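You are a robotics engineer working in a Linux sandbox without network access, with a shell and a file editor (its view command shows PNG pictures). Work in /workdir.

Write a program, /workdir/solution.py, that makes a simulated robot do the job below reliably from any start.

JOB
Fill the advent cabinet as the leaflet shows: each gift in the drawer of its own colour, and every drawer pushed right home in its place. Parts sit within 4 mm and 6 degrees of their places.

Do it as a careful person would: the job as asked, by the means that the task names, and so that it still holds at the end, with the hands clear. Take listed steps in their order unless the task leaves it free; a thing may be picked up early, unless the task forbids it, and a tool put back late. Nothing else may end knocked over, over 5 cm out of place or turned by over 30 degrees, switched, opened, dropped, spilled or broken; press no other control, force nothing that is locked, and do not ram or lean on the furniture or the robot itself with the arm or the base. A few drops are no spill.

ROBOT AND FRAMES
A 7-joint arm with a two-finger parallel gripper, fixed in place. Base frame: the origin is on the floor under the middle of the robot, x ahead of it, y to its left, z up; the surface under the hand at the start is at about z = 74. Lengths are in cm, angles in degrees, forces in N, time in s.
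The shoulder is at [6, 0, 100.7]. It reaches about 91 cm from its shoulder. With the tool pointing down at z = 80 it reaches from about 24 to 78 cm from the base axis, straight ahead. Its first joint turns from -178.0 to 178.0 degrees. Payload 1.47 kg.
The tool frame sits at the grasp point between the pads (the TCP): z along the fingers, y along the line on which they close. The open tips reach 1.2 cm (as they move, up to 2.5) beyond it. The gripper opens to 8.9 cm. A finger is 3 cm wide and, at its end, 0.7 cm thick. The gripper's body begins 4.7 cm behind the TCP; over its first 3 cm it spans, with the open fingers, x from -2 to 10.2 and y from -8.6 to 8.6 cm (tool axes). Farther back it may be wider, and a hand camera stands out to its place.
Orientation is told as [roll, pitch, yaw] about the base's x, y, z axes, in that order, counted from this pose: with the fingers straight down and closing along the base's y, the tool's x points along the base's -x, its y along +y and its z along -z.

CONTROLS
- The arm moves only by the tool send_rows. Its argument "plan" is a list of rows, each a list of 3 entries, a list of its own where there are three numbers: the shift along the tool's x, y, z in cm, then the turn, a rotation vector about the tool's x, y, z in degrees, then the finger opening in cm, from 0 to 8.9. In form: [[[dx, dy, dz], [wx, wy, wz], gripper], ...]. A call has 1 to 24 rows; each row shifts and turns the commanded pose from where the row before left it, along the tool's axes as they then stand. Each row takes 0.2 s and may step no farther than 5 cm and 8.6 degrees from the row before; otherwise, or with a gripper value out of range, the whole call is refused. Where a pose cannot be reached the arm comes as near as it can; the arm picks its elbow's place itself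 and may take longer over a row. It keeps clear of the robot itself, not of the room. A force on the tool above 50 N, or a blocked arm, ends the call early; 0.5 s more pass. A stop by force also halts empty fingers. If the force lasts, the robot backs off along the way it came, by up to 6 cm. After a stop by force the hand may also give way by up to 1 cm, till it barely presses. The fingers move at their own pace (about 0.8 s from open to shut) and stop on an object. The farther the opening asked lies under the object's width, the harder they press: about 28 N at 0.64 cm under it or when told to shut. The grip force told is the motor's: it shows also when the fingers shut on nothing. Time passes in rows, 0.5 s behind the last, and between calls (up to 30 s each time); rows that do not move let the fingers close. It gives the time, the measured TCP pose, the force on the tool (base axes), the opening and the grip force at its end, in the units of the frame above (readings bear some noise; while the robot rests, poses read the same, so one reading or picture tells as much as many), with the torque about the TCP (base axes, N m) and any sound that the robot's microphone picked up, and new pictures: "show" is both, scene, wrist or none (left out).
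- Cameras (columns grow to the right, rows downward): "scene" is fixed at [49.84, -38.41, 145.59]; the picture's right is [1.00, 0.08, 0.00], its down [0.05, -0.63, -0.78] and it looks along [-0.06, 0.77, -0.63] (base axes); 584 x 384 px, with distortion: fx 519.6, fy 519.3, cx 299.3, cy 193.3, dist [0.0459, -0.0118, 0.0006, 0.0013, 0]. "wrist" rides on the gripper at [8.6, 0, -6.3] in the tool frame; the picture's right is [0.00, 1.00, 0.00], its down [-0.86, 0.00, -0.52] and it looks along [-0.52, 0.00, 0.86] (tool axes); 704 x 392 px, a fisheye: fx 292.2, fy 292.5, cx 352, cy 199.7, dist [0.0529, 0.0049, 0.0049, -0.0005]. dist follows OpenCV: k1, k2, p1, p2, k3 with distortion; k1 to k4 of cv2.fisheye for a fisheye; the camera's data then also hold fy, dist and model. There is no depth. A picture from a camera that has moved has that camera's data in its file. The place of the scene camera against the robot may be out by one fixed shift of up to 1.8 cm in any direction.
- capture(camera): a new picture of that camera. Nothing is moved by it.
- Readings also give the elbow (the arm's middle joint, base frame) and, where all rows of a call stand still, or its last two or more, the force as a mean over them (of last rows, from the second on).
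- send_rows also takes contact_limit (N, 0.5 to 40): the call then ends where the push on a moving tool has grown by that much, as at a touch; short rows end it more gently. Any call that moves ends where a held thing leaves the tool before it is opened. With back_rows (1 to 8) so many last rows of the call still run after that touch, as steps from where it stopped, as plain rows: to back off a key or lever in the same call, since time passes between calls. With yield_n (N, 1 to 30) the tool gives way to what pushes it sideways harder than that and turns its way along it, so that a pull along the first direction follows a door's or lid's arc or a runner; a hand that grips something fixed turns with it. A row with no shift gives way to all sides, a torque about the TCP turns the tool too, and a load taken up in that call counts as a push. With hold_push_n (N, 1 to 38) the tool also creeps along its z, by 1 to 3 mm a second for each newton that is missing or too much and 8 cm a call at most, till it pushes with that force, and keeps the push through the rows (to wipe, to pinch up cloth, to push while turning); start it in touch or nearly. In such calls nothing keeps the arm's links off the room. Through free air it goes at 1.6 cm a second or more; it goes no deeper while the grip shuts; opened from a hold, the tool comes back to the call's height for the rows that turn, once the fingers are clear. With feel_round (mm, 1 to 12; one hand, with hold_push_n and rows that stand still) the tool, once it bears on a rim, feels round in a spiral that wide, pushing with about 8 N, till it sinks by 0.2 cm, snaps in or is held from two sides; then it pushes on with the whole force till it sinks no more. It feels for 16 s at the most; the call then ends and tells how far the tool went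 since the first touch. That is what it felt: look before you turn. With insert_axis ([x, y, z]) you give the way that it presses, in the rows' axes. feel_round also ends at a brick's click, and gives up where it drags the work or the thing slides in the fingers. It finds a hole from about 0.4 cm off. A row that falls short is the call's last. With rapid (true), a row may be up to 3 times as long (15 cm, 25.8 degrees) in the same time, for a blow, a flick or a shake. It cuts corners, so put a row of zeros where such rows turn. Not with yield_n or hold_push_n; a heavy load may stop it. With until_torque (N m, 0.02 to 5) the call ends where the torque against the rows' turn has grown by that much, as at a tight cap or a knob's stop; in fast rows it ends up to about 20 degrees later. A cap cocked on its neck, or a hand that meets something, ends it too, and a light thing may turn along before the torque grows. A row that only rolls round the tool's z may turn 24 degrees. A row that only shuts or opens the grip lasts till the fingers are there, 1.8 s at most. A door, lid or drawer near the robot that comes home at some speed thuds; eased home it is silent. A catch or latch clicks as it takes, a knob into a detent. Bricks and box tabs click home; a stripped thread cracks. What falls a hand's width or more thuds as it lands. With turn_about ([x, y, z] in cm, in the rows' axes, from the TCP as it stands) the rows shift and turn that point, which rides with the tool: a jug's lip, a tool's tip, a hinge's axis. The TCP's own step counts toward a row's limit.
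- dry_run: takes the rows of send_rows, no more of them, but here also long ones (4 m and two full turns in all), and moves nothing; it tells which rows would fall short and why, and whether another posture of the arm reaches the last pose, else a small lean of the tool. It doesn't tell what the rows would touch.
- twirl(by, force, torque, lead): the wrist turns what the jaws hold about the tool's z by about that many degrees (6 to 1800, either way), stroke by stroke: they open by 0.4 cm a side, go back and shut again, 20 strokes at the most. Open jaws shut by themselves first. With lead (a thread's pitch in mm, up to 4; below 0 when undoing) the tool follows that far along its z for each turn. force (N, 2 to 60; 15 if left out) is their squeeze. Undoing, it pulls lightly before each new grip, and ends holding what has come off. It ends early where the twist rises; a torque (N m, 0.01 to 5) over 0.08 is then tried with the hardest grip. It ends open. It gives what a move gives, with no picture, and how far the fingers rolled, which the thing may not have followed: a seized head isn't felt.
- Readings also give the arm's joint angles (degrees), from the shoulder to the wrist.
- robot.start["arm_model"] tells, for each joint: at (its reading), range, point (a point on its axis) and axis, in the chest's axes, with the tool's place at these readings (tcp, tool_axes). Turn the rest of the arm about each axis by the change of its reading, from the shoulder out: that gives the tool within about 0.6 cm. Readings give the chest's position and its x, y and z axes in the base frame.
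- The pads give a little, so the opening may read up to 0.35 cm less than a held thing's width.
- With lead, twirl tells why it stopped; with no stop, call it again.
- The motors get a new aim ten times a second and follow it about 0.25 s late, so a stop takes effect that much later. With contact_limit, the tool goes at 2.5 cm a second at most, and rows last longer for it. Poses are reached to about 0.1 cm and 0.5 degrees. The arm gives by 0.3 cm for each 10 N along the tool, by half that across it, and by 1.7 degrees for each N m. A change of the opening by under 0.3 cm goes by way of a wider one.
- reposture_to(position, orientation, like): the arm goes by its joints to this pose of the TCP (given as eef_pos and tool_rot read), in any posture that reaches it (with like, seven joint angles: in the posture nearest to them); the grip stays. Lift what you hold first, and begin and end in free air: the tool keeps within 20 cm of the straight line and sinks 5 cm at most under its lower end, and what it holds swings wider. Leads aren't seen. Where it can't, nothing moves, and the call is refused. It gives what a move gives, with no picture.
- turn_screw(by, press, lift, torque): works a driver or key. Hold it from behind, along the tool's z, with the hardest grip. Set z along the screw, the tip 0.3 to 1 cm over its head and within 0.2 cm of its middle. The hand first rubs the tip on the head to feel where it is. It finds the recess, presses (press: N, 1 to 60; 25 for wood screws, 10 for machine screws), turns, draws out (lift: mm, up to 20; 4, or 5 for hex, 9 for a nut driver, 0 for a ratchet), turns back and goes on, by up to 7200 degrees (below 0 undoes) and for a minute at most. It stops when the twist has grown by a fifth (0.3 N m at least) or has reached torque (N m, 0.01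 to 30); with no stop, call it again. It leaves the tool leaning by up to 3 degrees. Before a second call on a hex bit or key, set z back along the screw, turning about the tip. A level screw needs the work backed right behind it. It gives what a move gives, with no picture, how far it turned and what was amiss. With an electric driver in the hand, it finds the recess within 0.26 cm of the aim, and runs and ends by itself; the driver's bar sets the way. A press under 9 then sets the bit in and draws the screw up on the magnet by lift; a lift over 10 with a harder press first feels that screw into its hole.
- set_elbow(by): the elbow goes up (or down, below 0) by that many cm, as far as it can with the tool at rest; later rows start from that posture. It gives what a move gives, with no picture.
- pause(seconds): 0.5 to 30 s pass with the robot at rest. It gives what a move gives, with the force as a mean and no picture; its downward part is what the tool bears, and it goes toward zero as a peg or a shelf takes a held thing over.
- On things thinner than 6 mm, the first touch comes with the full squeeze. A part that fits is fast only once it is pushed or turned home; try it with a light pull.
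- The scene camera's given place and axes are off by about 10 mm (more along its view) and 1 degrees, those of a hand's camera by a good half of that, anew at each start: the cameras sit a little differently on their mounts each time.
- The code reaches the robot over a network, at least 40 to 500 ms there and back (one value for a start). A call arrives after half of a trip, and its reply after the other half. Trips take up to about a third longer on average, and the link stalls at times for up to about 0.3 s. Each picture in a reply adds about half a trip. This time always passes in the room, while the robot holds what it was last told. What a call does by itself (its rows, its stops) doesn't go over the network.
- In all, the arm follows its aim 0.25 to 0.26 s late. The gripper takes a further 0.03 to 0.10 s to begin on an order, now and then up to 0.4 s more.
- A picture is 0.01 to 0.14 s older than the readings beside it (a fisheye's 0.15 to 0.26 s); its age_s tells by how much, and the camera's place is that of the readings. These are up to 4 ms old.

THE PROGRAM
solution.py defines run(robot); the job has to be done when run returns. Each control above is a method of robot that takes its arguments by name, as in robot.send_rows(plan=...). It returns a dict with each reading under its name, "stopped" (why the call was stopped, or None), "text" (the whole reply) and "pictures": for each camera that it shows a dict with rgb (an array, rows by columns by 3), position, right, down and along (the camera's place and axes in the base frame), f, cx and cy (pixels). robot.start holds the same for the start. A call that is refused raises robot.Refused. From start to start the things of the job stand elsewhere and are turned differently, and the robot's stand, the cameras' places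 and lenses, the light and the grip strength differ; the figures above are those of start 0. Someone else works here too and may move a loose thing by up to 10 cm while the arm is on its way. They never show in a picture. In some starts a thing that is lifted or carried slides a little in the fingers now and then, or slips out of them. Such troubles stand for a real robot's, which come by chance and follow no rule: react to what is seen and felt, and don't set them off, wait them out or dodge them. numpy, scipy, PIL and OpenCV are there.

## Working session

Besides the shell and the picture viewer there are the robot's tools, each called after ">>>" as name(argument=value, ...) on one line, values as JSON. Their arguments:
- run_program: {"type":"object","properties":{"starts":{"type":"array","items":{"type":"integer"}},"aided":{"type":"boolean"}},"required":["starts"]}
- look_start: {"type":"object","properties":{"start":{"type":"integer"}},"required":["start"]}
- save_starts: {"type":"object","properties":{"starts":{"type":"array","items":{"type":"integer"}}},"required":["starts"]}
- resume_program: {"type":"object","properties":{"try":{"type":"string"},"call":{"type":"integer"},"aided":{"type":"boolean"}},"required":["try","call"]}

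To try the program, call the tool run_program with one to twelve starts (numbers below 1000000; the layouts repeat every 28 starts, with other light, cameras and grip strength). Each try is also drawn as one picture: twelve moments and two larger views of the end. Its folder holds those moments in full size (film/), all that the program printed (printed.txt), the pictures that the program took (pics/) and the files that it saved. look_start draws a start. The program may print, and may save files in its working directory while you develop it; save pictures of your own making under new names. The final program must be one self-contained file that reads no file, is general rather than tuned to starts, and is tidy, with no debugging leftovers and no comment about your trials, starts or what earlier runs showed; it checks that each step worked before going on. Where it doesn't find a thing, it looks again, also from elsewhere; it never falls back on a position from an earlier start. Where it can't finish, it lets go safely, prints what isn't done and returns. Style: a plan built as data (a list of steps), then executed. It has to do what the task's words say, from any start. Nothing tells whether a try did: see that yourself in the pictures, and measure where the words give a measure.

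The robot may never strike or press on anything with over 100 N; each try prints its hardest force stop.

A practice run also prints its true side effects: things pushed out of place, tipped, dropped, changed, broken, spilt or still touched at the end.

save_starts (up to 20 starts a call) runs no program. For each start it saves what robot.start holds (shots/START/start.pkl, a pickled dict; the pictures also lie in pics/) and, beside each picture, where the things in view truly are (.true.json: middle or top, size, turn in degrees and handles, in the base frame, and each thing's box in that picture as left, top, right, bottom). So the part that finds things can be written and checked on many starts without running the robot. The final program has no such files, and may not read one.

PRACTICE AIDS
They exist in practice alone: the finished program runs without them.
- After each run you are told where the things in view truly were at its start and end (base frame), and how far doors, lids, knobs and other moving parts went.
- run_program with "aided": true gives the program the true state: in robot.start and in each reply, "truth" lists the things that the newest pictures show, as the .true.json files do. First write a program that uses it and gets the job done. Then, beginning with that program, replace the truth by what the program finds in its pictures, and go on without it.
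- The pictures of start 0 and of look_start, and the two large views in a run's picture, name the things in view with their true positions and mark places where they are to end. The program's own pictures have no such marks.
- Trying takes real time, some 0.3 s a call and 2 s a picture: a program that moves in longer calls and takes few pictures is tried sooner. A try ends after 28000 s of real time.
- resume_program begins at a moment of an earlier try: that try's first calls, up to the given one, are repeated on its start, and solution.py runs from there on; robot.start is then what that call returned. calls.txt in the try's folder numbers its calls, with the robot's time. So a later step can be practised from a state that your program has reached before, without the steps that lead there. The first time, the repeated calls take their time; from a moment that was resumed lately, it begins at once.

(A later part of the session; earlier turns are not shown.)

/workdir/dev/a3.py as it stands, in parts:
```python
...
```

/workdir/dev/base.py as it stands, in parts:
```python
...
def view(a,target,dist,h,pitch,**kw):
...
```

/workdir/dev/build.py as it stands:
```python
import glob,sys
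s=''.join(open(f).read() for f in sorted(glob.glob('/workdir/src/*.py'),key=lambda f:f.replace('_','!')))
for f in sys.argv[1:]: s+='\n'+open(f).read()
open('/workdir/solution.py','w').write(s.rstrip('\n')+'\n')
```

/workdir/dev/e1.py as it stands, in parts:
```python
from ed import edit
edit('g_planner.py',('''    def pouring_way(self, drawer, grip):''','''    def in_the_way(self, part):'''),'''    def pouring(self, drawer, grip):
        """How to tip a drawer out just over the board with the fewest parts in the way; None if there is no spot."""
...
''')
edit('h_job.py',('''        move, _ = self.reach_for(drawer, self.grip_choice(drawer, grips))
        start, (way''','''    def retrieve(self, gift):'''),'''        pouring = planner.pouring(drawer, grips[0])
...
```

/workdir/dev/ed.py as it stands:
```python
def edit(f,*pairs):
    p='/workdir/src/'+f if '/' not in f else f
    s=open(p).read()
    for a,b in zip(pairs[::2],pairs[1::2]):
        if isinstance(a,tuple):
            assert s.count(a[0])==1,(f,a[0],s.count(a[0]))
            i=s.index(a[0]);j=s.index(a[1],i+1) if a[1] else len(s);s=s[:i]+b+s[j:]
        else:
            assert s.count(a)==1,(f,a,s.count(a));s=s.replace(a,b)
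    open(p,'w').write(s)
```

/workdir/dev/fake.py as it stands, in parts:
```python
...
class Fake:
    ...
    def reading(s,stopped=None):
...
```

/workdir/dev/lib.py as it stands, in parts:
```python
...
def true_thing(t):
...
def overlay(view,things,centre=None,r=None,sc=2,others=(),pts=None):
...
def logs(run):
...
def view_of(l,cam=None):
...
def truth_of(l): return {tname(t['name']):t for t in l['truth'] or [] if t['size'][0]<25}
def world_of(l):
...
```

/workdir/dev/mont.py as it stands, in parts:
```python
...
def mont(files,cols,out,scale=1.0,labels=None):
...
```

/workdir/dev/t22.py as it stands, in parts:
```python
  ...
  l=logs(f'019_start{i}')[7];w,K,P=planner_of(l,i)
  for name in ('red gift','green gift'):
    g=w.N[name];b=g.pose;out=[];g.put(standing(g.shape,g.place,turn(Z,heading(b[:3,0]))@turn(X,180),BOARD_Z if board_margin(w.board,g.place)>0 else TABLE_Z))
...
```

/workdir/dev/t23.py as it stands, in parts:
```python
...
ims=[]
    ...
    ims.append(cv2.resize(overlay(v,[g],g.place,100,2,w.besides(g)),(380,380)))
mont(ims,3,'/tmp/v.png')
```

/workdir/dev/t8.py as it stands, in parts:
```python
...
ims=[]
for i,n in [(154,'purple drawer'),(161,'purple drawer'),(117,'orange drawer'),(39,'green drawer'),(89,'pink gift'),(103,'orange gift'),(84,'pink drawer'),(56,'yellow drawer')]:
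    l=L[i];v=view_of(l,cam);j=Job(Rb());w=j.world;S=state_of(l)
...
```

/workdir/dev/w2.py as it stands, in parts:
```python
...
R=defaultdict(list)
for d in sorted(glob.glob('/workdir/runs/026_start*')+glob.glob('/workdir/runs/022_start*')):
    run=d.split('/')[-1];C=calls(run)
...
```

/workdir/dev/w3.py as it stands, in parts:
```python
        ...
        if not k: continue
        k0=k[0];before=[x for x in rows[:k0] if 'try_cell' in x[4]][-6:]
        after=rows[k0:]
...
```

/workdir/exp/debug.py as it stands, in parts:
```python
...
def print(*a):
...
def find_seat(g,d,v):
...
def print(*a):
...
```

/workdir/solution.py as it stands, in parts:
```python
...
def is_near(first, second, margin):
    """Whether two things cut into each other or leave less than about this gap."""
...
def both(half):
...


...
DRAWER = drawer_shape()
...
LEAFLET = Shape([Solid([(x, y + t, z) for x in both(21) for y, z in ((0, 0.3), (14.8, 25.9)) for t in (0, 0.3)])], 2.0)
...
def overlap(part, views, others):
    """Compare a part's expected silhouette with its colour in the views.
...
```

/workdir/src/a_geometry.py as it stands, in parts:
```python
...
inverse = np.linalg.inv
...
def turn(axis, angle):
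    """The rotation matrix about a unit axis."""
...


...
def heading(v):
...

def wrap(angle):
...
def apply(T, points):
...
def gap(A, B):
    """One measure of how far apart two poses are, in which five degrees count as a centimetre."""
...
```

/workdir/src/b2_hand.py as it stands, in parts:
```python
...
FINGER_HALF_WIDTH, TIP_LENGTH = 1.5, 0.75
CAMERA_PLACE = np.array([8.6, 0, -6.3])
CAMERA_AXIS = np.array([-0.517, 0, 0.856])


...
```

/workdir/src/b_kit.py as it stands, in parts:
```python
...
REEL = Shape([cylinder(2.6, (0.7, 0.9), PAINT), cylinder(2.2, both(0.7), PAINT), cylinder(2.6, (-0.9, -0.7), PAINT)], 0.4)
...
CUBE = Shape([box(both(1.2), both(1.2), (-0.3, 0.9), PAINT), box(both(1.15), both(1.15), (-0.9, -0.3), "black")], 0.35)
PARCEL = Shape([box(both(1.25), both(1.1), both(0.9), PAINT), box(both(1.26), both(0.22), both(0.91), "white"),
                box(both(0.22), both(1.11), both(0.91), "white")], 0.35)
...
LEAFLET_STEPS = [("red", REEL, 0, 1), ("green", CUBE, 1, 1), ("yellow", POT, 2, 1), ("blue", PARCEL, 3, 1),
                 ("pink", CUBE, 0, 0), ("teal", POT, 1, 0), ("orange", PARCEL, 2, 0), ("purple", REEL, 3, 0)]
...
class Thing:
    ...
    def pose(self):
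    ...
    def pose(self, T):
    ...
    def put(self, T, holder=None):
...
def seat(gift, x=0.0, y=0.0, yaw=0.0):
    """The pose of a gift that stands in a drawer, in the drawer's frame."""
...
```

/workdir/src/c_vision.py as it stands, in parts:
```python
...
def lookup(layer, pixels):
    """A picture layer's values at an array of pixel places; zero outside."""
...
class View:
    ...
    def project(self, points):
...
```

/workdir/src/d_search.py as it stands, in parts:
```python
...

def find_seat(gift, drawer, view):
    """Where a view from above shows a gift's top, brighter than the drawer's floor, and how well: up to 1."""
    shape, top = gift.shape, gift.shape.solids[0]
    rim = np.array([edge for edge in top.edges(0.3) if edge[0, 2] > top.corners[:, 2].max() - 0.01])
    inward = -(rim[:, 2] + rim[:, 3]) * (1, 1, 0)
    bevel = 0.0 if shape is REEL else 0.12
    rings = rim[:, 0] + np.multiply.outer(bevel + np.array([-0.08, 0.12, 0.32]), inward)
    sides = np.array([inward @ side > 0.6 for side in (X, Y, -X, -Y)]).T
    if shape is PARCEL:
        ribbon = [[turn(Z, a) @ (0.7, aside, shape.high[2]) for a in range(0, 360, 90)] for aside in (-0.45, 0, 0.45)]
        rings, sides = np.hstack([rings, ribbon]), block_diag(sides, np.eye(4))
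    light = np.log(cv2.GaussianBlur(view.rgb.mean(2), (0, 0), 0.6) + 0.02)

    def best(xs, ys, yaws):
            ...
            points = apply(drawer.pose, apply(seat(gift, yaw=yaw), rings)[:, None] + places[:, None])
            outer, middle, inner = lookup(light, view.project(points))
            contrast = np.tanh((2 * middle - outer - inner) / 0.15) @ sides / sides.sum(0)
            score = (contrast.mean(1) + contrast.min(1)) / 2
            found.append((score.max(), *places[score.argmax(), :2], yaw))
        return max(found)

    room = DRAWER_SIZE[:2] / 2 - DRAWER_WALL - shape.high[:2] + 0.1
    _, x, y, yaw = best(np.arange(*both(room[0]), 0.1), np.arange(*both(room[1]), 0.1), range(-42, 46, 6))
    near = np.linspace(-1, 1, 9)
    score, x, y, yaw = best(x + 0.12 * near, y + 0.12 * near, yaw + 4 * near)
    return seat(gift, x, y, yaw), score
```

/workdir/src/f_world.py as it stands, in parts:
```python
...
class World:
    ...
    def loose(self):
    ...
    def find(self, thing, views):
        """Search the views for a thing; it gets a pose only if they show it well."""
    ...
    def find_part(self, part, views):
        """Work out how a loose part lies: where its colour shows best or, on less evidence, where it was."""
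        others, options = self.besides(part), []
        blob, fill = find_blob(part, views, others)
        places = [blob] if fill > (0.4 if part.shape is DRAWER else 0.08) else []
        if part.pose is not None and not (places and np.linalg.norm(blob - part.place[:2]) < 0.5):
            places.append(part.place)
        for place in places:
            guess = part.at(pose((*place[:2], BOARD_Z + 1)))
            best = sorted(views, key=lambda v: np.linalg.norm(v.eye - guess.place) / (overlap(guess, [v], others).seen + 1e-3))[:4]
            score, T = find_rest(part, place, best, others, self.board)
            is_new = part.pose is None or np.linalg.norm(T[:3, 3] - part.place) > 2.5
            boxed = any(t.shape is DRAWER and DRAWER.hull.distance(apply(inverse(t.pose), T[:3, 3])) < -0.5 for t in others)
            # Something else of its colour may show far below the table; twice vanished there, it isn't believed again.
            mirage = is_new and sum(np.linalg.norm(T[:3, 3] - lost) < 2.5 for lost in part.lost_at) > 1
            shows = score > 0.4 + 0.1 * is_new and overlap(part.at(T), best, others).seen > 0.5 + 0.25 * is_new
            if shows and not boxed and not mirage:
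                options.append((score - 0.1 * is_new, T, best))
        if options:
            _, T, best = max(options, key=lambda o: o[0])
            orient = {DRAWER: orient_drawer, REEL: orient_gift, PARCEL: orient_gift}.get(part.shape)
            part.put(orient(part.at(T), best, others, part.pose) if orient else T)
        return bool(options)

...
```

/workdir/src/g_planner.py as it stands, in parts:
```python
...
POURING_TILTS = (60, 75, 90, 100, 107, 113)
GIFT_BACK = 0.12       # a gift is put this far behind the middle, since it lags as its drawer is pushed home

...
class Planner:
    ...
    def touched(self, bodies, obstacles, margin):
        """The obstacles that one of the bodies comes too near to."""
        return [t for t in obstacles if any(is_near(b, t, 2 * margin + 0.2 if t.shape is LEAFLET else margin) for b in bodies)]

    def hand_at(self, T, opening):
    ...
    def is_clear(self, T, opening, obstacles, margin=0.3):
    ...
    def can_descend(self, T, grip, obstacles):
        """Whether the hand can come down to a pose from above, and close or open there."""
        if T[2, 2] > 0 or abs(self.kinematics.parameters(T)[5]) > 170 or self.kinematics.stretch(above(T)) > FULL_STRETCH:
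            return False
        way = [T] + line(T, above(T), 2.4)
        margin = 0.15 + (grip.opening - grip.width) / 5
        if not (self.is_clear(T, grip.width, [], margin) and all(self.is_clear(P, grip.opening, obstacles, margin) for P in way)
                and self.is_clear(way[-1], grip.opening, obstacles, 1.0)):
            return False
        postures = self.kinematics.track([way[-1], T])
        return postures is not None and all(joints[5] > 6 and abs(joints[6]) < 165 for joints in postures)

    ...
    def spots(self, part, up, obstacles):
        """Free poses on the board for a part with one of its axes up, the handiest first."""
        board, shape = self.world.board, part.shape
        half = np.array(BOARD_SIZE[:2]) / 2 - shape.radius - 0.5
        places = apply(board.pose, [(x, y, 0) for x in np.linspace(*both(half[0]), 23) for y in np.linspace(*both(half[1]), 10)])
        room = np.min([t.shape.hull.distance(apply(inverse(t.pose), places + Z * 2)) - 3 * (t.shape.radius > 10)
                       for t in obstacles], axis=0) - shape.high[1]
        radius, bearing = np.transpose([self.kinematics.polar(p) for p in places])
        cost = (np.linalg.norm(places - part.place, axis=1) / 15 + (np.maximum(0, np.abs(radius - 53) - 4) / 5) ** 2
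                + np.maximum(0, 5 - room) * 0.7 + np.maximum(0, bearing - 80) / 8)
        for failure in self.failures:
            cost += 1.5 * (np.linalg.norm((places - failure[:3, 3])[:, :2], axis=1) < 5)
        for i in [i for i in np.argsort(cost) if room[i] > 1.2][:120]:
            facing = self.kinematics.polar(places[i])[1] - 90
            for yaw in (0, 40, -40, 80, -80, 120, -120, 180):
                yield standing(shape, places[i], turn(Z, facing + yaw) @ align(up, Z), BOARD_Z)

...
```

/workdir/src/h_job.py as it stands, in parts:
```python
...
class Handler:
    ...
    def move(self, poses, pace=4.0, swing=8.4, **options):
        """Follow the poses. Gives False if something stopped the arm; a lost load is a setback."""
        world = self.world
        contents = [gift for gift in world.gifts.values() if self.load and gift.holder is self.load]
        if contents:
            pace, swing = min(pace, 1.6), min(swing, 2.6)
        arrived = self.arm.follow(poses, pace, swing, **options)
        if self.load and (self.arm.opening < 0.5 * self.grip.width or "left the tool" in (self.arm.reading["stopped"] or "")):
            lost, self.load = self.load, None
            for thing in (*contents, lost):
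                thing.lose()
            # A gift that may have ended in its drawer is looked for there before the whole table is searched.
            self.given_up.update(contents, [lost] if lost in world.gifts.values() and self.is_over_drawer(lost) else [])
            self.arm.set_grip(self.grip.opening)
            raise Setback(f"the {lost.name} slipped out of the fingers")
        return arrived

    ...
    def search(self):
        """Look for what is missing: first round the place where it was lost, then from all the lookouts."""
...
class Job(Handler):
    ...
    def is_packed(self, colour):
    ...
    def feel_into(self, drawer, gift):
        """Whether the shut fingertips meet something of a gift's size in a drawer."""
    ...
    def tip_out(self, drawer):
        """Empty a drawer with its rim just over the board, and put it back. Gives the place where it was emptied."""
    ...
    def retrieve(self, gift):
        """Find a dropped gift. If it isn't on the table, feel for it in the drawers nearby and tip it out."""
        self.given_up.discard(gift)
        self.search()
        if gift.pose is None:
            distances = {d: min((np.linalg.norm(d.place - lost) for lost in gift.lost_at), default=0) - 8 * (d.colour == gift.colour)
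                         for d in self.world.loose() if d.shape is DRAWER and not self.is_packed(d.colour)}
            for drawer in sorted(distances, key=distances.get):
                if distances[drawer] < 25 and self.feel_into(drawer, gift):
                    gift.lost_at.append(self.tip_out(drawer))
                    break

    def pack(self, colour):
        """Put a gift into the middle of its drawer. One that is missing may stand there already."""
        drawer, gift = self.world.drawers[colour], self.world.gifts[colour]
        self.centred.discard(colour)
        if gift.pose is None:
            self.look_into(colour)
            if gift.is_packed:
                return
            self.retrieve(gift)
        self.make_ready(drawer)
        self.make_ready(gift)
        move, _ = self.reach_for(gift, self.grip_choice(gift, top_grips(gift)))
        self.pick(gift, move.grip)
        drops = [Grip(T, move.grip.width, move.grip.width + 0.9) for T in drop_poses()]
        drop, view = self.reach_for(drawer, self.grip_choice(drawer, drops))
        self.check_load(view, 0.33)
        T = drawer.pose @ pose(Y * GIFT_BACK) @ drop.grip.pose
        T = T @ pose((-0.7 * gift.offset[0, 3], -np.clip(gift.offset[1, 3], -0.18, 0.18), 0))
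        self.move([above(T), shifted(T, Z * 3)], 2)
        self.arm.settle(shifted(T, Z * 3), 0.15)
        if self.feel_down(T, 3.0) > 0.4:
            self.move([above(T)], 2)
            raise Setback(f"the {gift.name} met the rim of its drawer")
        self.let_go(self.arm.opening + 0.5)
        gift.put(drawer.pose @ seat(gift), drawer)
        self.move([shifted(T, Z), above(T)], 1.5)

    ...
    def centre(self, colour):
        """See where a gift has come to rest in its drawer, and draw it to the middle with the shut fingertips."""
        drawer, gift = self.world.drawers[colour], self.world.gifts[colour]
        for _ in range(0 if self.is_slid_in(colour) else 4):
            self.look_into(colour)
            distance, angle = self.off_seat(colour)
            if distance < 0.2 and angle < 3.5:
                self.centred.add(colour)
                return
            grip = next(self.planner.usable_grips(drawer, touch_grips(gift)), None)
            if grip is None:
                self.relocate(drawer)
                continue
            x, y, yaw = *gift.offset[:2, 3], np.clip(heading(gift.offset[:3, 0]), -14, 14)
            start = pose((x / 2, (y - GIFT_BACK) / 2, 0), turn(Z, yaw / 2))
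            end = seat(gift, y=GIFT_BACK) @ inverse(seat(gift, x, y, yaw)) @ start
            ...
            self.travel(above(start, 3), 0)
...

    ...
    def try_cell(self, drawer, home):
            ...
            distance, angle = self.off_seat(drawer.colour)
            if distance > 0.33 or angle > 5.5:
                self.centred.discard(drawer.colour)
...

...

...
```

```bash
cd /workdir/dev; python t23.py 026_start76:34:yellow_gift | cut -c1-200; cat > w4.py <<'E'
from a3 import *
L=logs('026_start77');ims=[]
for k in (21,23):
    l=L[k];w=world_of(l);v=view_of(l);dr,g=w.N['green drawer'],w.N['green gift'];w.find(dr,[v]);T,sc=find_seat(g,dr,v);t=truth_of(l)
    print(k,l['tag'],T[:2,3],sc,'true',apply(inverse(true_thing(t['green drawer']).pose),t['green gift']['centre']),t['green gift']['yaw']-t['green drawer']['yaw'],t['green drawer']['centre'],t['green drawer']['yaw'],apply(dr.pose,-Y*.9),heading(dr.pose[:3,0]))
    ims.append(overlay(v,[dr],dr.place,70,3,pts=apply(dr.pose@T,CUBE.solids[0].corners[1::2])))
mont(ims,2,'/tmp/v.png')
E
python w4.py
```

```text
026_start76:34:yellow_gift truth ([39.5, 28.8, 75.9], 135.0, 0) model [39.46 28.82 75.9 ] yaw -9 tilt 0 margin 8.8
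    move [ 44.3  40.8  85.6   0.1   0.1 -19.4] op 4.21 rel [-0.04  0.1   9.73] ([39.5, 28.8, 75.9], 135.0, 0) [] [ -7 132   1  44  19]
    feel_down [ 44.4  40.6  78.7  -0.3  -0.2 -19.7] op 4.21 rel [-0.25 -0.04  2.76] ([42.8, 19.9, 75.9], 135.0, 0) [] [ -6 134   2  32  18]
    settle [ 44.2  40.8  78.7   0.1   0.1 -19.9] op 4.21 rel [0.04 0.02 2.76] ([42.8, 19.9, 75.9], 135.0, 0) [] [ -6 135   3  32  18]
    set_grip [ 44.1  40.8  78.7   0.1   0.1 -19.9] op 0.0 rel [0.03 0.   2.76] ([42.8, 19.9, 75.9], 135.0, 0) [] [ -6 135   3  33  18]
    set_grip [ 44.1  40.8  78.7   0.1   0.1 -19.6] op 4.15 rel [0.03 0.   2.76] ([42.8, 19.9, 75.9], 135.0, 0) [] [ -6 135   3  33  17]
    move [ 44.2  40.6  85.8   0.1  -0.  -19.4] op 4.15 rel [-0.04 -0.1   9.87] ([42.8, 19.9, 75.9], 135.0, 0) [] [ -6 132   1  44  19]
21 reach_for>inspect>look [-0.46  0.7 ] 0.3523443341255188 true [-0.01  0.14 -0.5 ] 0.0 [50.6, 32.5, 76.7] -17.0 [50.6  32.45 76.7 ] -16.734028614196216
23 reach_for>inspect>look [0.03 0.2 ] 0.9173410013318062 true [-0.01  0.14 -0.5 ] 0.0 [50.6, 32.5, 76.7] -17.0 [50.6  32.44 76.7 ] -16.713179474190696
```

View /tmp/v.png

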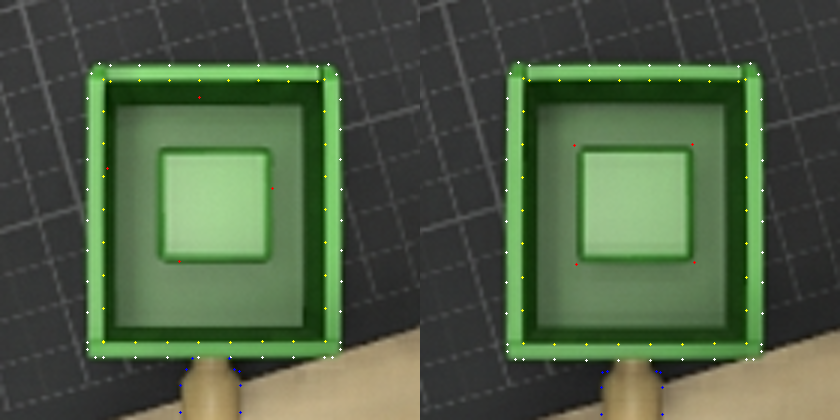

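```bash
cd /workdir/dev; cat > w5.py <<'E'
from a3 import *
L=logs('026_start77')
for k in (21,23):
    l=L[k];w=world_of(l);view=view_of(l);drawer,gift=w.N['green drawer'],w.N['green gift'];w.find(drawer,[view])
    light = np.log(cv2.GaussianBlur(view.rgb.mean(2), (0, 0), 0.6) + 0.02)
    T=drawer.pose@seat(gift,0.03,0.2)
    for a in range(0,360,90):
        pts=np.array([turn(Z,a)@(r,0,0.9) for r in np.arange(0.7,1.5,0.05)])
        print(k,a,lookup(light,view.project(apply(T,pts))))
    print(view.rgb.max(),view.rgb[170:230,320:380].mean((0,1)))
E
python w5.py; grep -n "def lookup" -A12 ../src/c_vision.py
```

```text
21 0 [-0.39 -0.4  -0.4  -0.41 -0.42 -0.45 -0.53 -0.72 -0.92 -0.99 -0.97 -0.9  -0.86 -0.85 -0.84 -0.84]
21 90 [-0.38 -0.39 -0.4  -0.4  -0.41 -0.49 -0.68 -0.96 -1.09 -1.   -0.84 -0.76 -0.74 -0.74 -0.75 -0.75]
21 180 [-0.36 -0.37 -0.37 -0.37 -0.37 -0.46 -0.63 -0.85 -1.02 -0.97 -0.87 -0.81 -0.78 -0.78 -0.79 -0.81]
21 270 [-0.37 -0.38 -0.39 -0.39 -0.4  -0.42 -0.51 -0.65 -0.84 -1.06 -1.14 -0.97 -0.83 -0.78 -0.78 -0.77]
1.0334896 [0.38 0.53 0.34]
23 0 [-0.45 -0.45 -0.46 -0.46 -0.47 -0.49 -0.59 -0.78 -1.04 -1.27 -1.15 -1.03 -0.95 -0.92 -0.91 -0.91]
23 90 [-0.43 -0.44 -0.45 -0.45 -0.44 -0.45 -0.54 -0.88 -1.13 -1.15 -1.   -0.84 -0.81 -0.8  -0.81 -0.81]
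23 180 [-0.4  -0.41 -0.41 -0.41 -0.41 -0.45 -0.6  -0.88 -1.16 -1.14 -0.98 -0.87 -0.84 -0.85 -0.86 -0.88]
23 270 [-0.43 -0.44 -0.46 -0.48 -0.5  -0.52 -0.63 -0.86 -1.07 -1.17 -1.12 -1.02 -0.94 -0.9  -0.89 -0.88]
1.0334896 [0.36 0.5  0.31]
7:def lookup(layer, pixels):
8-    """A picture layer's values at an array of pixel places; zero outside."""
9-    flat = pixels.reshape(-1, 2).astype(np.float32)
10-    rows = -(-len(flat) // 1000)
11-    grid = np.resize(flat, (rows, min(len(flat), 1000), 2))
12-    values = cv2.remap(layer, grid, None, cv2.INTER_LINEAR).reshape(-1, *layer.shape[2:])
13-    return values[:len(flat)].reshape(pixels.shape[:-1] + layer.shape[2:])
14-
15-
16-@lru_cache(None)
17-def paint_table(colour):
18-    """A colour's soft regions, without and with glare, over half degrees of hue and half per cents of saturation."""
19-    layers = np.zeros((2, 202, 722), np.float32)
```

```bash
cd /workdir/dev; cat > w6.py <<'E'
from a3 import *
import inspect,lib
from collections import defaultdict
src=open('/workdir/src/d_search.py').read();src=src[src.index('def find_seat'):]
def variant(bevel,step):
    g=dict(vars(lib));exec(src.replace('else 0.12','else %s'%bevel).replace(', 0.1), np',', %s), np'%step).replace(', 0.1), range',', %s), range'%step),g);return g['find_seat']
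V={(b,s):variant(b,s) for b,s in ((0.12,0.1),(0.12,0.06),(0.15,0.06),(0.18,0.06))}
R=defaultdict(list)
for d in sorted(glob.glob('/workdir/runs/026_start*')):
    run=d.split('/')[-1];L=logs(run)
    for k,l in enumerate(L[:-1]):
        t=truth_of(l)
        for c,s,*_ in LEAFLET_STEPS:
            if s is REEL or c+' gift' not in t or c+' drawer' not in t: continue
            a,b=l['state'][c+' gift'],l['state'][c+' drawer']
            if a[1]!=c+' drawer' or b[0] is None: continue
            top=l['tag']=='reach_for>inspect>look' and b[1] is None and abs(l['opening']-6.5)<.2 and np.linalg.norm(l['tool'][:3,3]-b[0][:3,3])<14
            cell_='try_cell' in l['tag'] and b[1]=='arm'
            if not (top or cell_): continue
            w=world_of(l);v=view_of(l);dr,g=w.N[c+' drawer'],w.N[c+' gift']
            if top: dr.put(L[k+1]['state'][c+' drawer'][0]) if L[k+1]['state'][c+' drawer'][1] is None and L[k+1]['state'][c+' drawer'][0] is not None and gap(L[k+1]['state'][c+' drawer'][0],dr.pose)<1 else w.find(dr,[v])
            p=apply(inverse(true_thing(t[c+' drawer']).pose),t[c+' gift']['centre']);per={CUBE:90,PARCEL:180}.get(s);y=wrap(t[c+' gift']['yaw']-t[c+' drawer']['yaw']);y=0 if per is None else (y+per/2)%per-per/2
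            for key,f in V.items():
                T,sc=f(g,dr,v);R[c,top,key].append((sc,*(T[:2,3]-p[:2]),heading(T[:3,0])-y))
            break
for (c,top,key),r in sorted(R.items()):
    A=np.array(r);print(c,'top ' if top else 'cell',key,len(A),'min',np.sort(A[:,0])[:3],'bias',np.median(A[:,1:],0),'sd',A[:,1:].std(0))
E
OMP_NUM_THREADS=1 timeout 570 python -u w6.py | cut -c1-160
```

```text
blue cell (0.12, 0.06) 12 min [0.84 0.84 0.85] bias [0.01 0.03 0.  ] sd [0.04 0.08 0.75]
blue cell (0.12, 0.1) 12 min [0.82 0.84 0.84] bias [0.01 0.03 0.5 ] sd [0.04 0.07 0.86]
blue cell (0.15, 0.06) 12 min [0.73 0.74 0.77] bias [0.   0.03 0.  ] sd [0.04 0.07 0.75]
blue cell (0.18, 0.06) 12 min [0.54 0.57 0.59] bias [0.01 0.03 0.  ] sd [ 0.13  0.16 11.55]
blue top  (0.12, 0.06) 29 min [0.89 0.89 0.89] bias [-0.02  0.01  1.  ] sd [0.04 0.03 0.66]
blue top  (0.12, 0.1) 29 min [0.88 0.89 0.89] bias [-0.03  0.01  1.  ] sd [0.04 0.03 0.78]
blue top  (0.15, 0.06) 29 min [0.75 0.78 0.78] bias [-0.02  0.01  1.  ] sd [0.04 0.03 0.62]
blue top  (0.18, 0.06) 29 min [0.56 0.56 0.59] bias [-0.03  0.01  1.  ] sd [0.23 0.03 2.3 ]
green cell (0.12, 0.06) 12 min [0.66 0.71 0.75] bias [0.01 0.04 0.  ] sd [0.04 0.04 0.64]
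green cell (0.12, 0.1) 12 min [0.35 0.64 0.74] bias [0.02 0.04 0.  ] sd [0.06 0.25 8.01]
green cell (0.15, 0.06) 12 min [0.83 0.86 0.91] bias [0.01 0.06 0.5 ] sd [0.04 0.05 0.5 ]
green cell (0.18, 0.06) 12 min [0.92 0.95 0.95] bias [0.01 0.04 1.  ] sd [0.03 0.04 0.62]
green top  (0.12, 0.06) 35 min [0.78 0.79 0.79] bias [-0.01 -0.01  1.  ] sd [0.03 0.04 0.84]
green top  (0.12, 0.1) 35 min [0.35 0.78 0.79] bias [-0.01 -0.02  1.  ] sd [0.08 0.1  6.3 ]
green top  (0.15, 0.06) 35 min [0.84 0.87 0.87] bias [-0.01 -0.01  0.  ] sd [0.03 0.04 0.81]
green top  (0.18, 0.06) 35 min [0.85 0.86 0.9 ] bias [-0.01 -0.01  0.  ] sd [0.04 0.04 0.83]
orange cell (0.12, 0.06) 12 min [0.73 0.79 0.8 ] bias [ 0. -0.  1.] sd [0.05 0.05 0.76]
orange cell (0.12, 0.1) 12 min [0.73 0.79 0.79] bias [ 0.   -0.02  0.5 ] sd [0.05 0.04 0.64]
orange cell (0.15, 0.06) 12 min [0.65 0.66 0.67] bias [ 0. -0.  1.] sd [0.05 0.04 0.83]
orange cell (0.18, 0.06) 12 min [0.5  0.51 0.53] bias [ 0.02 -0.   -1.5 ] sd [ 0.15  0.05 11.29]
orange top  (0.12, 0.06) 27 min [0.8  0.83 0.83] bias [ 0.01 -0.02  1.  ] sd [0.04 0.04 0.58]
orange top  (0.12, 0.1) 27 min [0.8  0.83 0.83] bias [ 0. -0.  1.] sd [0.04 0.04 0.61]
orange top  (0.15, 0.06) 27 min [0.65 0.68 0.69] bias [ 0.01 -0.02  0.  ] sd [0.04 0.04 0.79]
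orange top  (0.18, 0.06) 27 min [0.51 0.52 0.52] bias [ 0.01 -0.02  2.  ] sd [0.26 0.46 4.8 ]
pink cell (0.12, 0.06) 12 min [0.83 0.83 0.85] bias [-0.01  0.03  1.  ] sd [0.04 0.05 0.47]
pink cell (0.12, 0.1) 12 min [0.8  0.83 0.83] bias [-0.    0.03  1.  ] sd [0.04 0.05 0.62]
pink cell (0.15, 0.06) 12 min [0.83 0.88 0.88] bias [-0.01  0.03  1.  ] sd [0.04 0.05 0.49]
pink cell (0.18, 0.06) 12 min [0.81 0.85 0.86] bias [-0.02  0.    1.  ] sd [0.04 0.05 0.55]
pink top  (0.12, 0.06) 36 min [0.86 0.87 0.88] bias [-0.01  0.    0.  ] sd [0.05 0.05 0.55]
pink top  (0.12, 0.1) 36 min [0.86 0.86 0.88] bias [-0.03  0.    0.  ] sd [0.05 0.05 0.55]
pink top  (0.15, 0.06) 36 min [0.86 0.87 0.87] bias [-0.02  0.    0.  ] sd [0.05 0.05 0.58]
pink top  (0.18, 0.06) 36 min [0.81 0.84 0.85] bias [-0.02  0.02  0.  ] sd [0.04 0.04 0.55]
teal cell (0.12, 0.06) 13 min [0.86 0.89 0.9 ] bias [0.02 0.05 0.  ] sd [0.05 0.04 0.  ]
teal cell (0.12, 0.1) 13 min [0.87 0.89 0.9 ] bias [0.02 0.05 0.  ] sd [0.05 0.04 0.  ]
teal cell (0.15, 0.06) 13 min [0.86 0.88 0.9 ] bias [0.01 0.02 0.  ] sd [0.05 0.04 0.  ]
teal cell (0.18, 0.06) 13 min [0.78 0.82 0.82] bias [-0.02  0.01  0.  ] sd [0.05 0.04 0.  ]
teal top  (0.12, 0.06) 33 min [0.94 0.94 0.95] bias [-0.02  0.03  0.  ] sd [0.04 0.04 0.  ]
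teal top  (0.12, 0.1) 33 min [0.94 0.94 0.94] bias [-0.02  0.03  0.  ] sd [0.04 0.04 0.  ]
teal top  (0.15, 0.06) 33 min [0.91 0.92 0.92] bias [-0.02  0.03  0.  ] sd [0.04 0.04 0.  ]
teal top  (0.18, 0.06) 33 min [0.76 0.76 0.78] bias [-0.02  0.03  0.  ] sd [0.04 0.04 0.  ]
yellow cell (0.12, 0.06) 13 min [0.81 0.83 0.87] bias [-0.01  0.    0.  ] sd [0.04 0.03 0.  ]
yellow cell (0.12, 0.1) 13 min [0.81 0.83 0.87] bias [-0.01  0.    0.  ] sd [0.04 0.03 0.  ]
yellow cell (0.15, 0.06) 13 min [0.78 0.81 0.85] bias [-0.01 -0.02  0.  ] sd [0.03 0.03 0.  ]
yellow cell (0.18, 0.06) 13 min [0.69 0.7  0.71] bias [-0.01 -0.02  0.  ] sd [0.03 0.03 0.  ]
yellow top  (0.12, 0.06) 36 min [0.88 0.89 0.89] bias [0.   0.02 0.  ] sd [0.04 0.05 0.  ]
yellow top  (0.12, 0.1) 36 min [0.88 0.88 0.88] bias [-0.    0.01  0.  ] sd [0.04 0.05 0.  ]
yellow top  (0.15, 0.06) 36 min [0.79 0.81 0.82] bias [0.01 0.01 0.  ] sd [0.04 0.05 0.  ]
yellow top  (0.18, 0.06) 36 min [0.59 0.64 0.64] bias [0.01 0.01 0.  ] sd [0.04 0.05 0.  ]
```

```bash
cd /workdir; python - <<'E'
import sys;sys.path.insert(0,'dev')
from ed import edit
edit('d_search.py',"bevel = 0.0 if shape is REEL else 0.12","bevel = {REEL: 0.0, CUBE: 0.17}.get(shape, 0.12)",
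"np.arange(*both(room[0]), 0.1), np.arange(*both(room[1]), 0.1)","np.arange(*both(room[0]), 0.06), np.arange(*both(room[1]), 0.06)")
edit('g_planner.py',"GIFT_BACK = 0.12       #","GIFT_BACK = 0.1        #")
edit('h_job.py',"if distance < 0.2 and angle < 3.5:","if distance < 0.19 and angle < 3.2:","if distance > 0.33 or angle > 5.5:","if distance > 0.29 or angle > 4.8:")
E
cat src/c_vision.py; awk 'length>125' src/* | wc -l; python -m pyflakes solution.py 2>&1 | head
```

```text
# ---------------------------------------------------------------- pictures

def ramp(value, start, width):
    return np.clip((value - start) / width + 0.5, 0, 1)


def lookup(layer, pixels):
    """A picture layer's values at an array of pixel places; zero outside."""
    flat = pixels.reshape(-1, 2).astype(np.float32)
    rows = -(-len(flat) // 1000)
    grid = np.resize(flat, (rows, min(len(flat), 1000), 2))
    values = cv2.remap(layer, grid, None, cv2.INTER_LINEAR).reshape(-1, *layer.shape[2:])
    return values[:len(flat)].reshape(pixels.shape[:-1] + layer.shape[2:])


@lru_cache(None)
def paint_table(colour):
    """A colour's soft regions, without and with glare, over half degrees of hue and half per cents of saturation."""
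    layers = np.zeros((2, 202, 722), np.float32)
    for layer, regions in zip(layers, (PAINTS, GLARING_PAINTS)):
        cv2.fillPoly(layer, [(2 * np.add(regions[colour], (wrapped, 0))).astype(np.int32) for wrapped in (0, 360)], 1)
    return cv2.blur(np.dstack(layers), (7, 15))


class Camera:
    """What is learnt about the hand camera: how it really sits on its mount, and its colour cast."""

    def __init__(self):
        self.mount = self.gain = None

    def balance(self, rgb):
        """Take the dark board in the middle of a picture for neutral grey."""
        middle = rgb[40:270, 100:-100].reshape(-1, 3).astype(float)
        value = middle.max(1)
        dark = middle[(value > 25) & (value < 100) & (middle.min(1) > 0.72 * value)]
        self.gain = dark.mean() / dark.mean(0) if len(dark) > 500 else np.ones(3)


class View:
    """A picture of the hand's fisheye camera, with the hand's pose and opening."""

    def __init__(self, picture, camera, tool, opening):
        self.camera, self.tool, self.opening = camera, tool, opening
        self.focal = np.array([picture["f"], picture["fy"]])
        self.centre = np.array([picture["cx"], picture["cy"]])
        self.dist = np.array(picture["dist"])
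        if camera.mount is None:
            axes = np.array([picture["right"], picture["down"], picture["along"]]).T
            camera.mount = inverse(tool) @ pose(picture["position"], Rotation.from_matrix(axes).as_matrix())
        if camera.gain is None:
            camera.balance(picture["rgb"])
        self.rgb = (picture["rgb"] * camera.gain / 255).astype(np.float32)
        self.hsv = cv2.cvtColor(cv2.GaussianBlur(self.rgb, (0, 0), 0.7), cv2.COLOR_RGB2HSV)
        self.glare = ramp(cv2.GaussianBlur(picture["rgb"], (0, 0), 0.7).max(2).astype(np.float32), 243, 14)
        self.paints = {}
        self.mask_fingers()

    @property
    def pose(self):
        return self.tool @ self.camera.mount

    @property
    def eye(self):
        return self.pose[:3, 3]

    def project(self, points):
        T = self.pose
        local = (points - T[:3, 3]) @ T[:3, :3]
        off = np.hypot(local[..., 0], local[..., 1]) + 1e-9
        angle = np.arctan2(off, local[..., 2])
        bent = angle * (1 + np.polyval([*self.dist[::-1], 0], np.minimum(angle, 1.6) ** 2))
        return local[..., :2] * (bent / off)[..., None] * self.focal + self.centre

    def cover(self, mask, points):
        """Clear the convex outline of the points out of a mask."""
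        cv2.fillConvexPoly(mask, cv2.convexHull(self.project(points).round().astype(np.int32)), 0)

    def mask_fingers(self):
        """Work out the lens's circle without the fingers."""
        mask = np.zeros(self.rgb.shape[:2], np.float32)
        cv2.circle(mask, tuple(self.centre.astype(int).tolist()), int(self.focal[0] * 1.15), 1, -1)
        for solid in finger_solids(self.opening):
            self.cover(mask, apply(self.tool, np.vstack([solid.corners, solid.edges(1.0)[:, 0]])))
        self.clear = cv2.erode(mask, np.ones((7, 7)), borderValue=0)

    def clear_of(self, things):
        mask = self.clear.copy()
        for thing in things:
            self.cover(mask, apply(thing.pose, thing.shape.outline))
        return cv2.erode(mask, np.ones((5, 5)))

    def paint(self, colour):
        """How well each pixel has this colour, from 0 to 1."""
        if colour not in self.paints:
            hue, saturation, value = cv2.split(self.hsv)
            if colour == "black":
                match = ramp(-value, -0.13, 0.1)
            elif colour == "dark":
                match = ramp(-saturation, -0.3, 0.15) * ramp(-value, -0.38, 0.15)
            elif colour == "white":
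                match = ramp(-saturation, -0.2, 0.2) * ramp(value, 0.36, 0.15)
            elif colour == "glossy pink":
                # A flat top of this pale paint may shine white between its pink edges.
                near = cv2.dilate(cv2.erode(self.paint("pink"), np.ones((3, 3))), np.ones((51, 51)))
                shine = ramp(value, 0.85, 0.06) * ramp(-saturation, np.where(abs(wrap(hue + 20)) < 40, -0.2, -0.07), 0.04)
                match = np.maximum(self.paint("pink"), near * shine).astype(np.float32)
            elif colour == "print":
                lines = ramp(cv2.morphologyEx(value, cv2.MORPH_BLACKHAT, np.ones((7, 7))), 0.12, 0.08)
                match = (5 * cv2.blur(lines, (25, 25))).clip(0, 1) * ramp(cv2.blur(self.paint("white"), (35, 35)), 0.3, 0.3)
            else:
                plain, glaring = cv2.split(cv2.remap(paint_table(colour), 2 * hue, 200 * saturation, cv2.INTER_LINEAR))
                match = (plain + (glaring - plain) * self.glare) * ramp(saturation * value, 0.05, 0.04)
            self.paints[colour] = match
        return self.paints[colour]


# ---------------------------------------------------------------- fitting shapes to edges

OUTLINE, TRIM, CREASES = "outline", "trim", "creases"


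def hidden(origin, points, things):
    """Which points are behind one of the things."""
    behind = np.zeros(len(points), bool)
    if len(points):
        middle = points.mean(0)
        spread = np.linalg.norm(points - middle, axis=1).max()
        for other in things:
            reach = np.clip((other.place - origin) @ unit(middle - origin), 0, np.linalg.norm(middle - origin))
            if np.linalg.norm(origin + unit(middle - origin) * reach - other.place) < other.shape.radius + spread:
                back = inverse(other.pose)
                behind |= other.shape.entries(apply(back, origin), apply(back, points)).min(0) < 0.995
    return behind


def visible_edges(thing, view, others, kind):
    """The edge points that a view should show: place, direction, a one pixel step outward, and if recessed.

    The kind is OUTLINE for the outline of what is painted, TRIM for that of the rest, or CREASES for the edges
    within what is painted. Of an unpainted thing all edges count, but of a recess only its outline.
    """
    shape, eye = thing.shape, view.eye
    origin = apply(inverse(thing.pose), eye)
    point, along, first, second = shape.edges.transpose(1, 0, 2)
    ray = point - origin
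    facing = ((ray * first).sum(1) < 0).astype(int) + ((ray * second).sum(1) < 0)
    across = unit(np.cross(ray, along))
    across *= np.sign((across * (first + second)).sum(1) + 1e-9)[:, None]
    keep = (facing > 0) & (np.abs((unit(ray) * along).sum(1)) < 0.97) & ~(shape.edge_recessed & (facing == 2))
    if shape.painted:
        keep &= (shape.edge_painted == (kind != TRIM)) & ((facing == 1) | ((first * second).sum(1) < 0.5))
    keep = np.flatnonzero(keep)
    keep = keep[shape.entries(origin, (point + 0.02 * (first + second))[keep]).min(0) > 0.997]
    if shape.painted:
        alike = [s.painted == (kind != TRIM) for s in shape.solids]
        outer = (facing[keep] == 1) & np.isinf(shape.entries(origin, (point + 0.04 * across)[keep])[alike].min(0))
        keep = keep[outer != (kind == CREASES)]
        if thing.is_base_up:
            keep = keep[np.take(alike, shape.entries(origin, (point - 0.15 * across)[keep]).argmin(0))]
    point = apply(thing.pose, point)
    if len(keep):
        keep = keep[lookup(view.clear, view.project(point[keep])) > 0.9]
        keep = keep[~hidden(eye, point[keep], others)]
    step = across * np.linalg.norm(ray, axis=1, keepdims=True) / view.focal[0]
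    R = thing.pose[:3, :3]
    return point[keep], along[keep] @ R.T, step[keep] @ R.T, shape.edge_recessed[keep]


def find_edges(thing, view, others, reach, kind=OUTLINE):
    """Search across the expected edges. Gives the points, their steps, the offsets found and their weights."""
    point, along, step, recessed = visible_edges(thing, view, others, kind)
    if not len(point):
        return point, step, np.zeros(0), np.zeros(0)
    pixel = view.project(point)
    across = view.project(point + step) - pixel
    beside = 1.5 * unit(view.project(point + 0.05 * along) - pixel)
    offsets = np.arange(-reach - 2.5, reach + 2.6, 0.5)
    lines = pixel[:, None] + across[:, None] * offsets[:, None]
    lines = np.array([lines + k * beside[:, None] for k in (-1, 0, 1)])
    rgb = lookup(view.rgb, lines).mean(0)
    slope = np.linalg.norm(rgb[:, 2:] - rgb[:, :-2], axis=2)
    before, here, after = slope[:, 3:-5], slope[:, 4:-4], slope[:, 5:-3]
    grey = rgb.mean(2)
    weight = (here >= before) * (here > after) * np.clip(here / (grey[:, 5:-5] + 0.15) / 0.08 - 0.15, 0, 1)
    weight[recessed] *= (grey[:, 4:-6] > grey[:, 6:-4])[recessed]
    if thing.colour and kind == OUTLINE and not thing.is_packed:
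        strength = lookup(view.paint(thing.paint), lines).mean(0) * np.ptp(rgb, axis=2)
        inside, outside = strength[:, :-10], strength[:, 10:]
        weight = weight * np.clip((inside - outside) / (inside + outside + 0.02), 0, 1) ** 2
    offsets = offsets[5:-5]
    rows = np.arange(len(point))
    best = (weight * here ** 0.3 * np.exp(-(offsets / reach) ** 2)).argmax(1)
    a, b, c = before[rows, best], here[rows, best], after[rows, best]
    found = offsets[best] + np.clip(0.25 * (c - a) / (2 * b - a - c + 1e-9), -0.5, 0.5)
    return point, step, found, weight[rows, best]


ANY_WAY = np.eye(6)
FLAT = ANY_WAY[:, [0, 1, 5]]


def moved(T, twist):
    """The pose shifted by twist[:3] and turned about its origin by twist[3:] (radians)."""
    return pose(T[:3, 3] + twist[:3], from_rotvec(np.degrees(twist[3:])) @ T[:3, :3])


def fit(things, views, others, reaches, freedoms=None, camera=None):
    """Move things till their edges lie on those in the views; with a camera, correct its mount too.

    A thing's freedom is a matrix whose columns are the twists that it may make.
    """
    freedoms = freedoms or [ANY_WAY] * len(things)
    starts = np.cumsum([0] + [f.shape[1] for f in freedoms])
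    size = starts[-1] + (6 if camera else 0)
    damping = [np.diag(f.T @ np.diag([1, 1, 1, 10, 10, 10]) @ f) for f in freedoms]
    damping = np.diag(np.concatenate(damping + ([[3, 3, 3, 1e4, 1e4, 1e4]] if camera else [])))
    for reach in reaches:
        blocks, offsets, weights = [], [], []
        for (i, thing), view, kind in itertools.product(enumerate(things), views, (OUTLINE, TRIM)):
            if kind == TRIM and not thing.is_base_up:
                continue
            rest = [t for t in (*things, *others) if t.name != thing.name]
            point, step, found, weight = find_edges(thing, view, rest, reach, kind)
            pull = step / (step ** 2).sum(1, keepdims=True)
            block = np.zeros((len(point), size))
            block[:, starts[i]:starts[i + 1]] = np.hstack([pull, np.cross(point - thing.place, pull)]) @ freedoms[i]
            if camera:
                R, eye = view.pose[:3, :3], view.eye
                block[:, -6:] = -np.hstack([pull @ R, np.cross(point - eye, pull) @ R])
            blocks.append(block)
            offsets.append(found)
            weights.append(weight)
        A, b, weight = np.vstack(blocks), np.concatenate(offsets), np.concatenate(weights)
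        change = np.zeros(size)
        for scale in np.maximum(0.7, reach * np.array([1, 0.5, 0.25, 0.25])):
            w = weight / (1 + ((A @ change - b) / scale) ** 2)
            change = np.linalg.solve(A.T @ (A * w[:, None]) + damping, A.T @ (w * b))
        for i, thing in enumerate(things):
            thing.pose = moved(thing.pose, freedoms[i] @ change[starts[i]:starts[i + 1]])
        if camera:
            camera.mount = camera.mount @ moved(np.eye(4), change[-6:])


def edges_shown(thing, views, others, kind, tolerance=1.2):
    """For each of a thing's expected edge points, how well the views show it in its place."""
    rest = [t for t in others if t.name != thing.name]
    found, weight = np.hstack([find_edges(thing, view, rest, 2.5, kind)[2:] for view in views])
    return np.sqrt(weight) * np.exp(-0.5 * (found / tolerance) ** 2)


def edge_support(thing, views, others, kinds=(OUTLINE,), tolerance=1.2):
    """The share of a thing's expected edges that the views show in their place."""
    shown = np.concatenate([edges_shown(thing, views, others, kind, tolerance) for kind in kinds])
    return shown.sum() / (len(shown) + 5)


# ---------------------------------------------------------------- comparing silhouettes with colours

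DISC = np.array([(x, y, 0) for x in np.linspace(-1, 1, 23) for y in np.linspace(-1, 1, 23) if x * x + y * y <= 1])

Overlap = namedtuple("Overlap", "cover trim stray seen")


def silhouette(part, view, others, size=1.15):
    """Points on a disc over a part, as a view sees it: which meet the part, which its paint, and which count."""
    shape, back = part.shape, inverse(part.pose)
    others = [t for t in others if t.name != part.name]
    points = part.place + size * shape.radius * DISC @ align(Z, unit(part.place - view.eye)).T
    entries = shape.entries(apply(back, view.eye), apply(back, points))
    hit = np.isfinite(entries.min(0))
    painted = hit & np.array([s.painted for s in shape.solids])[entries.argmin(0)]
    rays = points - view.eye
    free = lookup(view.clear, view.project(points)) > 0.9
    free &= ~hidden(view.eye, view.eye + rays * np.where(hit, entries.min(0), 1)[:, None], others)
    free &= painted | ~hidden(view.eye, view.eye + 1.5 * rays, [t for t in others if t.colour == part.colour])
    return points, hit, painted, free


def overlap(part, views, others):
    """Compare a part's expected silhouette with its colour in the views.

    Gives the overlap over the union; how much of its knob, base or ribbon has the colour of that, less a half,
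    and how much the part's own instead; and the number of views' worth seen.
    """
    common = union = trim = stray = trim_area = seen = 0
    for view in views:
        points, hit, painted, free = silhouette(part, view, others)
        pixels = view.project(points)
        paint = lookup(view.paint(part.paint), pixels)
        weight = (30 / np.linalg.norm(part.place - view.eye)) ** 2
        common += weight * (paint * painted)[free].sum()
        union += weight * np.maximum(paint * (painted | ~hit | (part.shape is not PARCEL)), painted)[free].sum()
        seen += (painted & free).sum() / max(40, painted.sum())
        trimmed = free & hit & ~painted
        if trimmed.any():
            trim += weight * (lookup(view.paint(part.shape.solids[-1].finish), pixels[trimmed]) - 0.5).sum()
            stray += weight * paint[trimmed].sum()
            trim_area += weight * trimmed.sum()
    return Overlap(common / (union + 1), trim / (trim_area + 10), stray / (trim_area + 10), seen)


def centre_on_colour(part, views, others):
    """Shift a part over the table till its silhouette has the same middle as the patch of its colour."""
    for _ in range(3):
        shift, total = np.zeros(3), 0.1
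        for view in views:
            points, _, painted, free = silhouette(part, view, others, 1.3)
            shown, expected = lookup(view.paint(part.paint), view.project(points)) * free, painted & free
            if shown.sum() > 5 and expected.sum() > 5:
                step, ray = shown @ points / shown.sum() - points[expected].mean(0), unit(part.place - view.eye)
                weight = expected.sum() * ray[2] ** 2 / np.linalg.norm(part.place - view.eye) ** 2
                shift, total = shift + 100 * weight * (step - ray * step[2] / ray[2]), total + 100 * weight
        part.pose = shifted(part.pose, shift / total)


6
python3.13: No module named pyflakes
```

```bash
cd /workdir; python dev/build.py; cat > dev/unused.py <<'E'
import ast,re,collections
s=open('/workdir/solution.py').read();t=ast.parse(s)
used=collections.Counter()
for n in ast.walk(t):
    if isinstance(n,ast.Name) and isinstance(n.ctx,ast.Load): used[n.id]+=1
    if isinstance(n,ast.Attribute) and isinstance(n.ctx,ast.Load): used[n.attr]+=1
for n in ast.walk(t):
    if isinstance(n,(ast.FunctionDef,ast.ClassDef)) and not used[n.name] and not n.name.startswith('__'): print('def',n.name)
    if isinstance(n,ast.Attribute) and isinstance(n.ctx,ast.Store) and not used[n.attr]: print('attr',n.attr)
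    if isinstance(n,ast.Name) and isinstance(n.ctx,ast.Store) and not used[n.id] and n.id!='_': print('name',n.id)
    if isinstance(n,ast.alias) and not used[n.asname or n.name]: print('import',n.name)
    if isinstance(n,ast.FunctionDef):
        loads={m.id for m in ast.walk(n) if isinstance(m,ast.Name) and isinstance(m.ctx,ast.Load)}
        for a in n.args.args:
            if a.arg not in loads and a.arg!='self': print('arg',n.name,a.arg)
        for m in ast.walk(n):
            if isinstance(m,ast.Name) and isinstance(m.ctx,ast.Store) and m.id not in loads and m.id!='_': print('local',n.name,m.id)
for i,l in enumerate(s.split('\n'),1):
    if len(l)>125: print(i,len(l),l.strip()[:100])
print(len(s.split('\n')))
E
python dev/unused.py; grep -n -i -E "debug|trial|start [0-9]|earlier|truth|open\(|pickle" solution.py; ls runs/026_start58 runs/026_start58/pics | head -20; head -5 runs/026_start58/calls.txt | cut -c1-200
```

```text
def run
name CAMERA_PLACE
name CAMERA_AXIS
1194 131 best = sorted(views, key=lambda v: np.linalg.norm(v.eye - guess.place) / (overlap(guess, [v], others
1393 127 return [t for t in obstacles if any(is_near(b, t, 2 * margin + 0.2 if t.shape is LEAFLET else margin
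1409 128 if not (self.is_clear(T, grip.width, [], margin) and all(self.is_clear(P, grip.opening, obstacles, m
1460 129 places = apply(board.pose, [(x, y, 0) for x in np.linspace(*both(half[0]), 23) for y in np.linspace(
1638 126 if self.load and (self.arm.opening < 0.5 * self.grip.width or "left the tool" in (self.arm.reading["
2073 133 distances = {d: min((np.linalg.norm(d.place - lost) for lost in gift.lost_at), default=0) - 8 * (d.c
2276
runs/026_start58:
calls.pkl
calls.txt
film
film.png
log.pkl
out.txt
pics
printed.txt
solution.py
survey.pkl

runs/026_start58/pics:
000_scene.json
000_scene.png
000_wrist.json
000_wrist.png
004_wrist.json
004_wrist.png
006_wrist.json
1 5.8 s send_rows
2 6.5 s send_rows
3 7.3 s send_rows
4 10.3 s send_rows
5 11.1 s send_rows
```

```bash
cd /workdir; python - <<'E'
import sys;sys.path.insert(0,'dev')
from ed import edit
edit('b2_hand.py',"""CAMERA_PLACE = np.array([8.6, 0, -6.3])
CAMERA_AXIS = np.array([-0.517, 0, 0.856])
""","")
edit('f_world.py',"""            best = sorted(views, key=lambda v: np.linalg.norm(v.eye - guess.place) / (overlap(guess, [v], others).seen + 1e-3))[:4]
""","""            remoteness = {v: np.linalg.norm(v.eye - guess.place) / (overlap(guess, [v], others).seen + 1e-3) for v in views}
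            best = sorted(views, key=remoteness.get)[:4]
""",
"""            # Something else of its colour may show far below the table; twice vanished there, it isn't believed again.
""","""            # A patch of its colour beyond the table's edge can pass for the part, and vanishes as the hand comes near.
""")
edit('g_planner.py',"""        return [t for t in obstacles if any(is_near(b, t, 2 * margin + 0.2 if t.shape is LEAFLET else margin) for b in bodies)]
""","""        return [t for t in obstacles
                if any(is_near(body, t, 2 * margin + 0.2 if t.shape is LEAFLET else margin) for body in bodies)]
""",
"""        if not (self.is_clear(T, grip.width, [], margin) and all(self.is_clear(P, grip.opening, obstacles, margin) for P in way)
""","""        if not (self.is_clear(T, grip.width, [], margin)
                and all(self.is_clear(P, grip.opening, obstacles, margin) for P in way)
""",
"""        places = apply(board.pose, [(x, y, 0) for x in np.linspace(*both(half[0]), 23) for y in np.linspace(*both(half[1]), 10)])
""","""        places = apply(board.pose, [(x, y, 0) for x in np.linspace(*both(half[0]), 23)
                                    for y in np.linspace(*both(half[1]), 10)])
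""")
edit('h_job.py',"""        if self.load and (self.arm.opening < 0.5 * self.grip.width or "left the tool" in (self.arm.reading["stopped"] or "")):
""","""        has_left = "left the tool" in (self.arm.reading["stopped"] or "")
        if self.load and (has_left or self.arm.opening < 0.5 * self.grip.width):
""",
("""        self.given_up.discard(gift)
        self.search()
        if gift.pose is None:""","    def pack("),"""        def distance(drawer):
            nearest = min((np.linalg.norm(drawer.place - lost) for lost in gift.lost_at), default=0)
            return nearest - 8 * (drawer.colour == gift.colour)

        self.given_up.discard(gift)
        self.search()
        if gift.pose is None:
            empty = [d for d in self.world.loose() if d.shape is DRAWER and not self.is_packed(d.colour)]
            for drawer in sorted((d for d in empty if distance(d) < 25), key=distance):
                if self.feel_into(drawer, gift):
                    gift.lost_at.append(self.tip_out(drawer))
                    break

""",
"""and tip it out.\"\"\"
        def distance""","""and tip it out.\"\"\"
        def distance""")
E
python dev/build.py; python dev/unused.py; sed -n '/def retrieve/,/def pack/p' solution.py; cd dev; OMP_NUM_THREADS=1 timeout 300 python -u fake.py '[4]' | cut -c1-250; cp -r ../src /tmp/src_bak6; md5sum ../solution.py
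```

```text
def run
2282
    def retrieve(self, gift):
        """Find a dropped gift. If it isn't on the table, feel for it in the drawers nearby and tip it out."""
        def distance(drawer):
            nearest = min((np.linalg.norm(drawer.place - lost) for lost in gift.lost_at), default=0)
            return nearest - 8 * (drawer.colour == gift.colour)

        self.given_up.discard(gift)
        self.search()
        if gift.pose is None:
            empty = [d for d in self.world.loose() if d.shape is DRAWER and not self.is_packed(d.colour)]
            for drawer in sorted((d for d in empty if distance(d) < 25), key=distance):
                if self.feel_into(drawer, gift):
                    gift.lost_at.append(self.tip_out(drawer))
                    break

    def pack(self, colour):
4 The cabinet is filled. | t 854 calls 412 pics 79 rep 1 cpu 33 short 0 [] extra 8 {}
7ae7de8c060bef4f896594df6adcc2bf  ../solution.py
```

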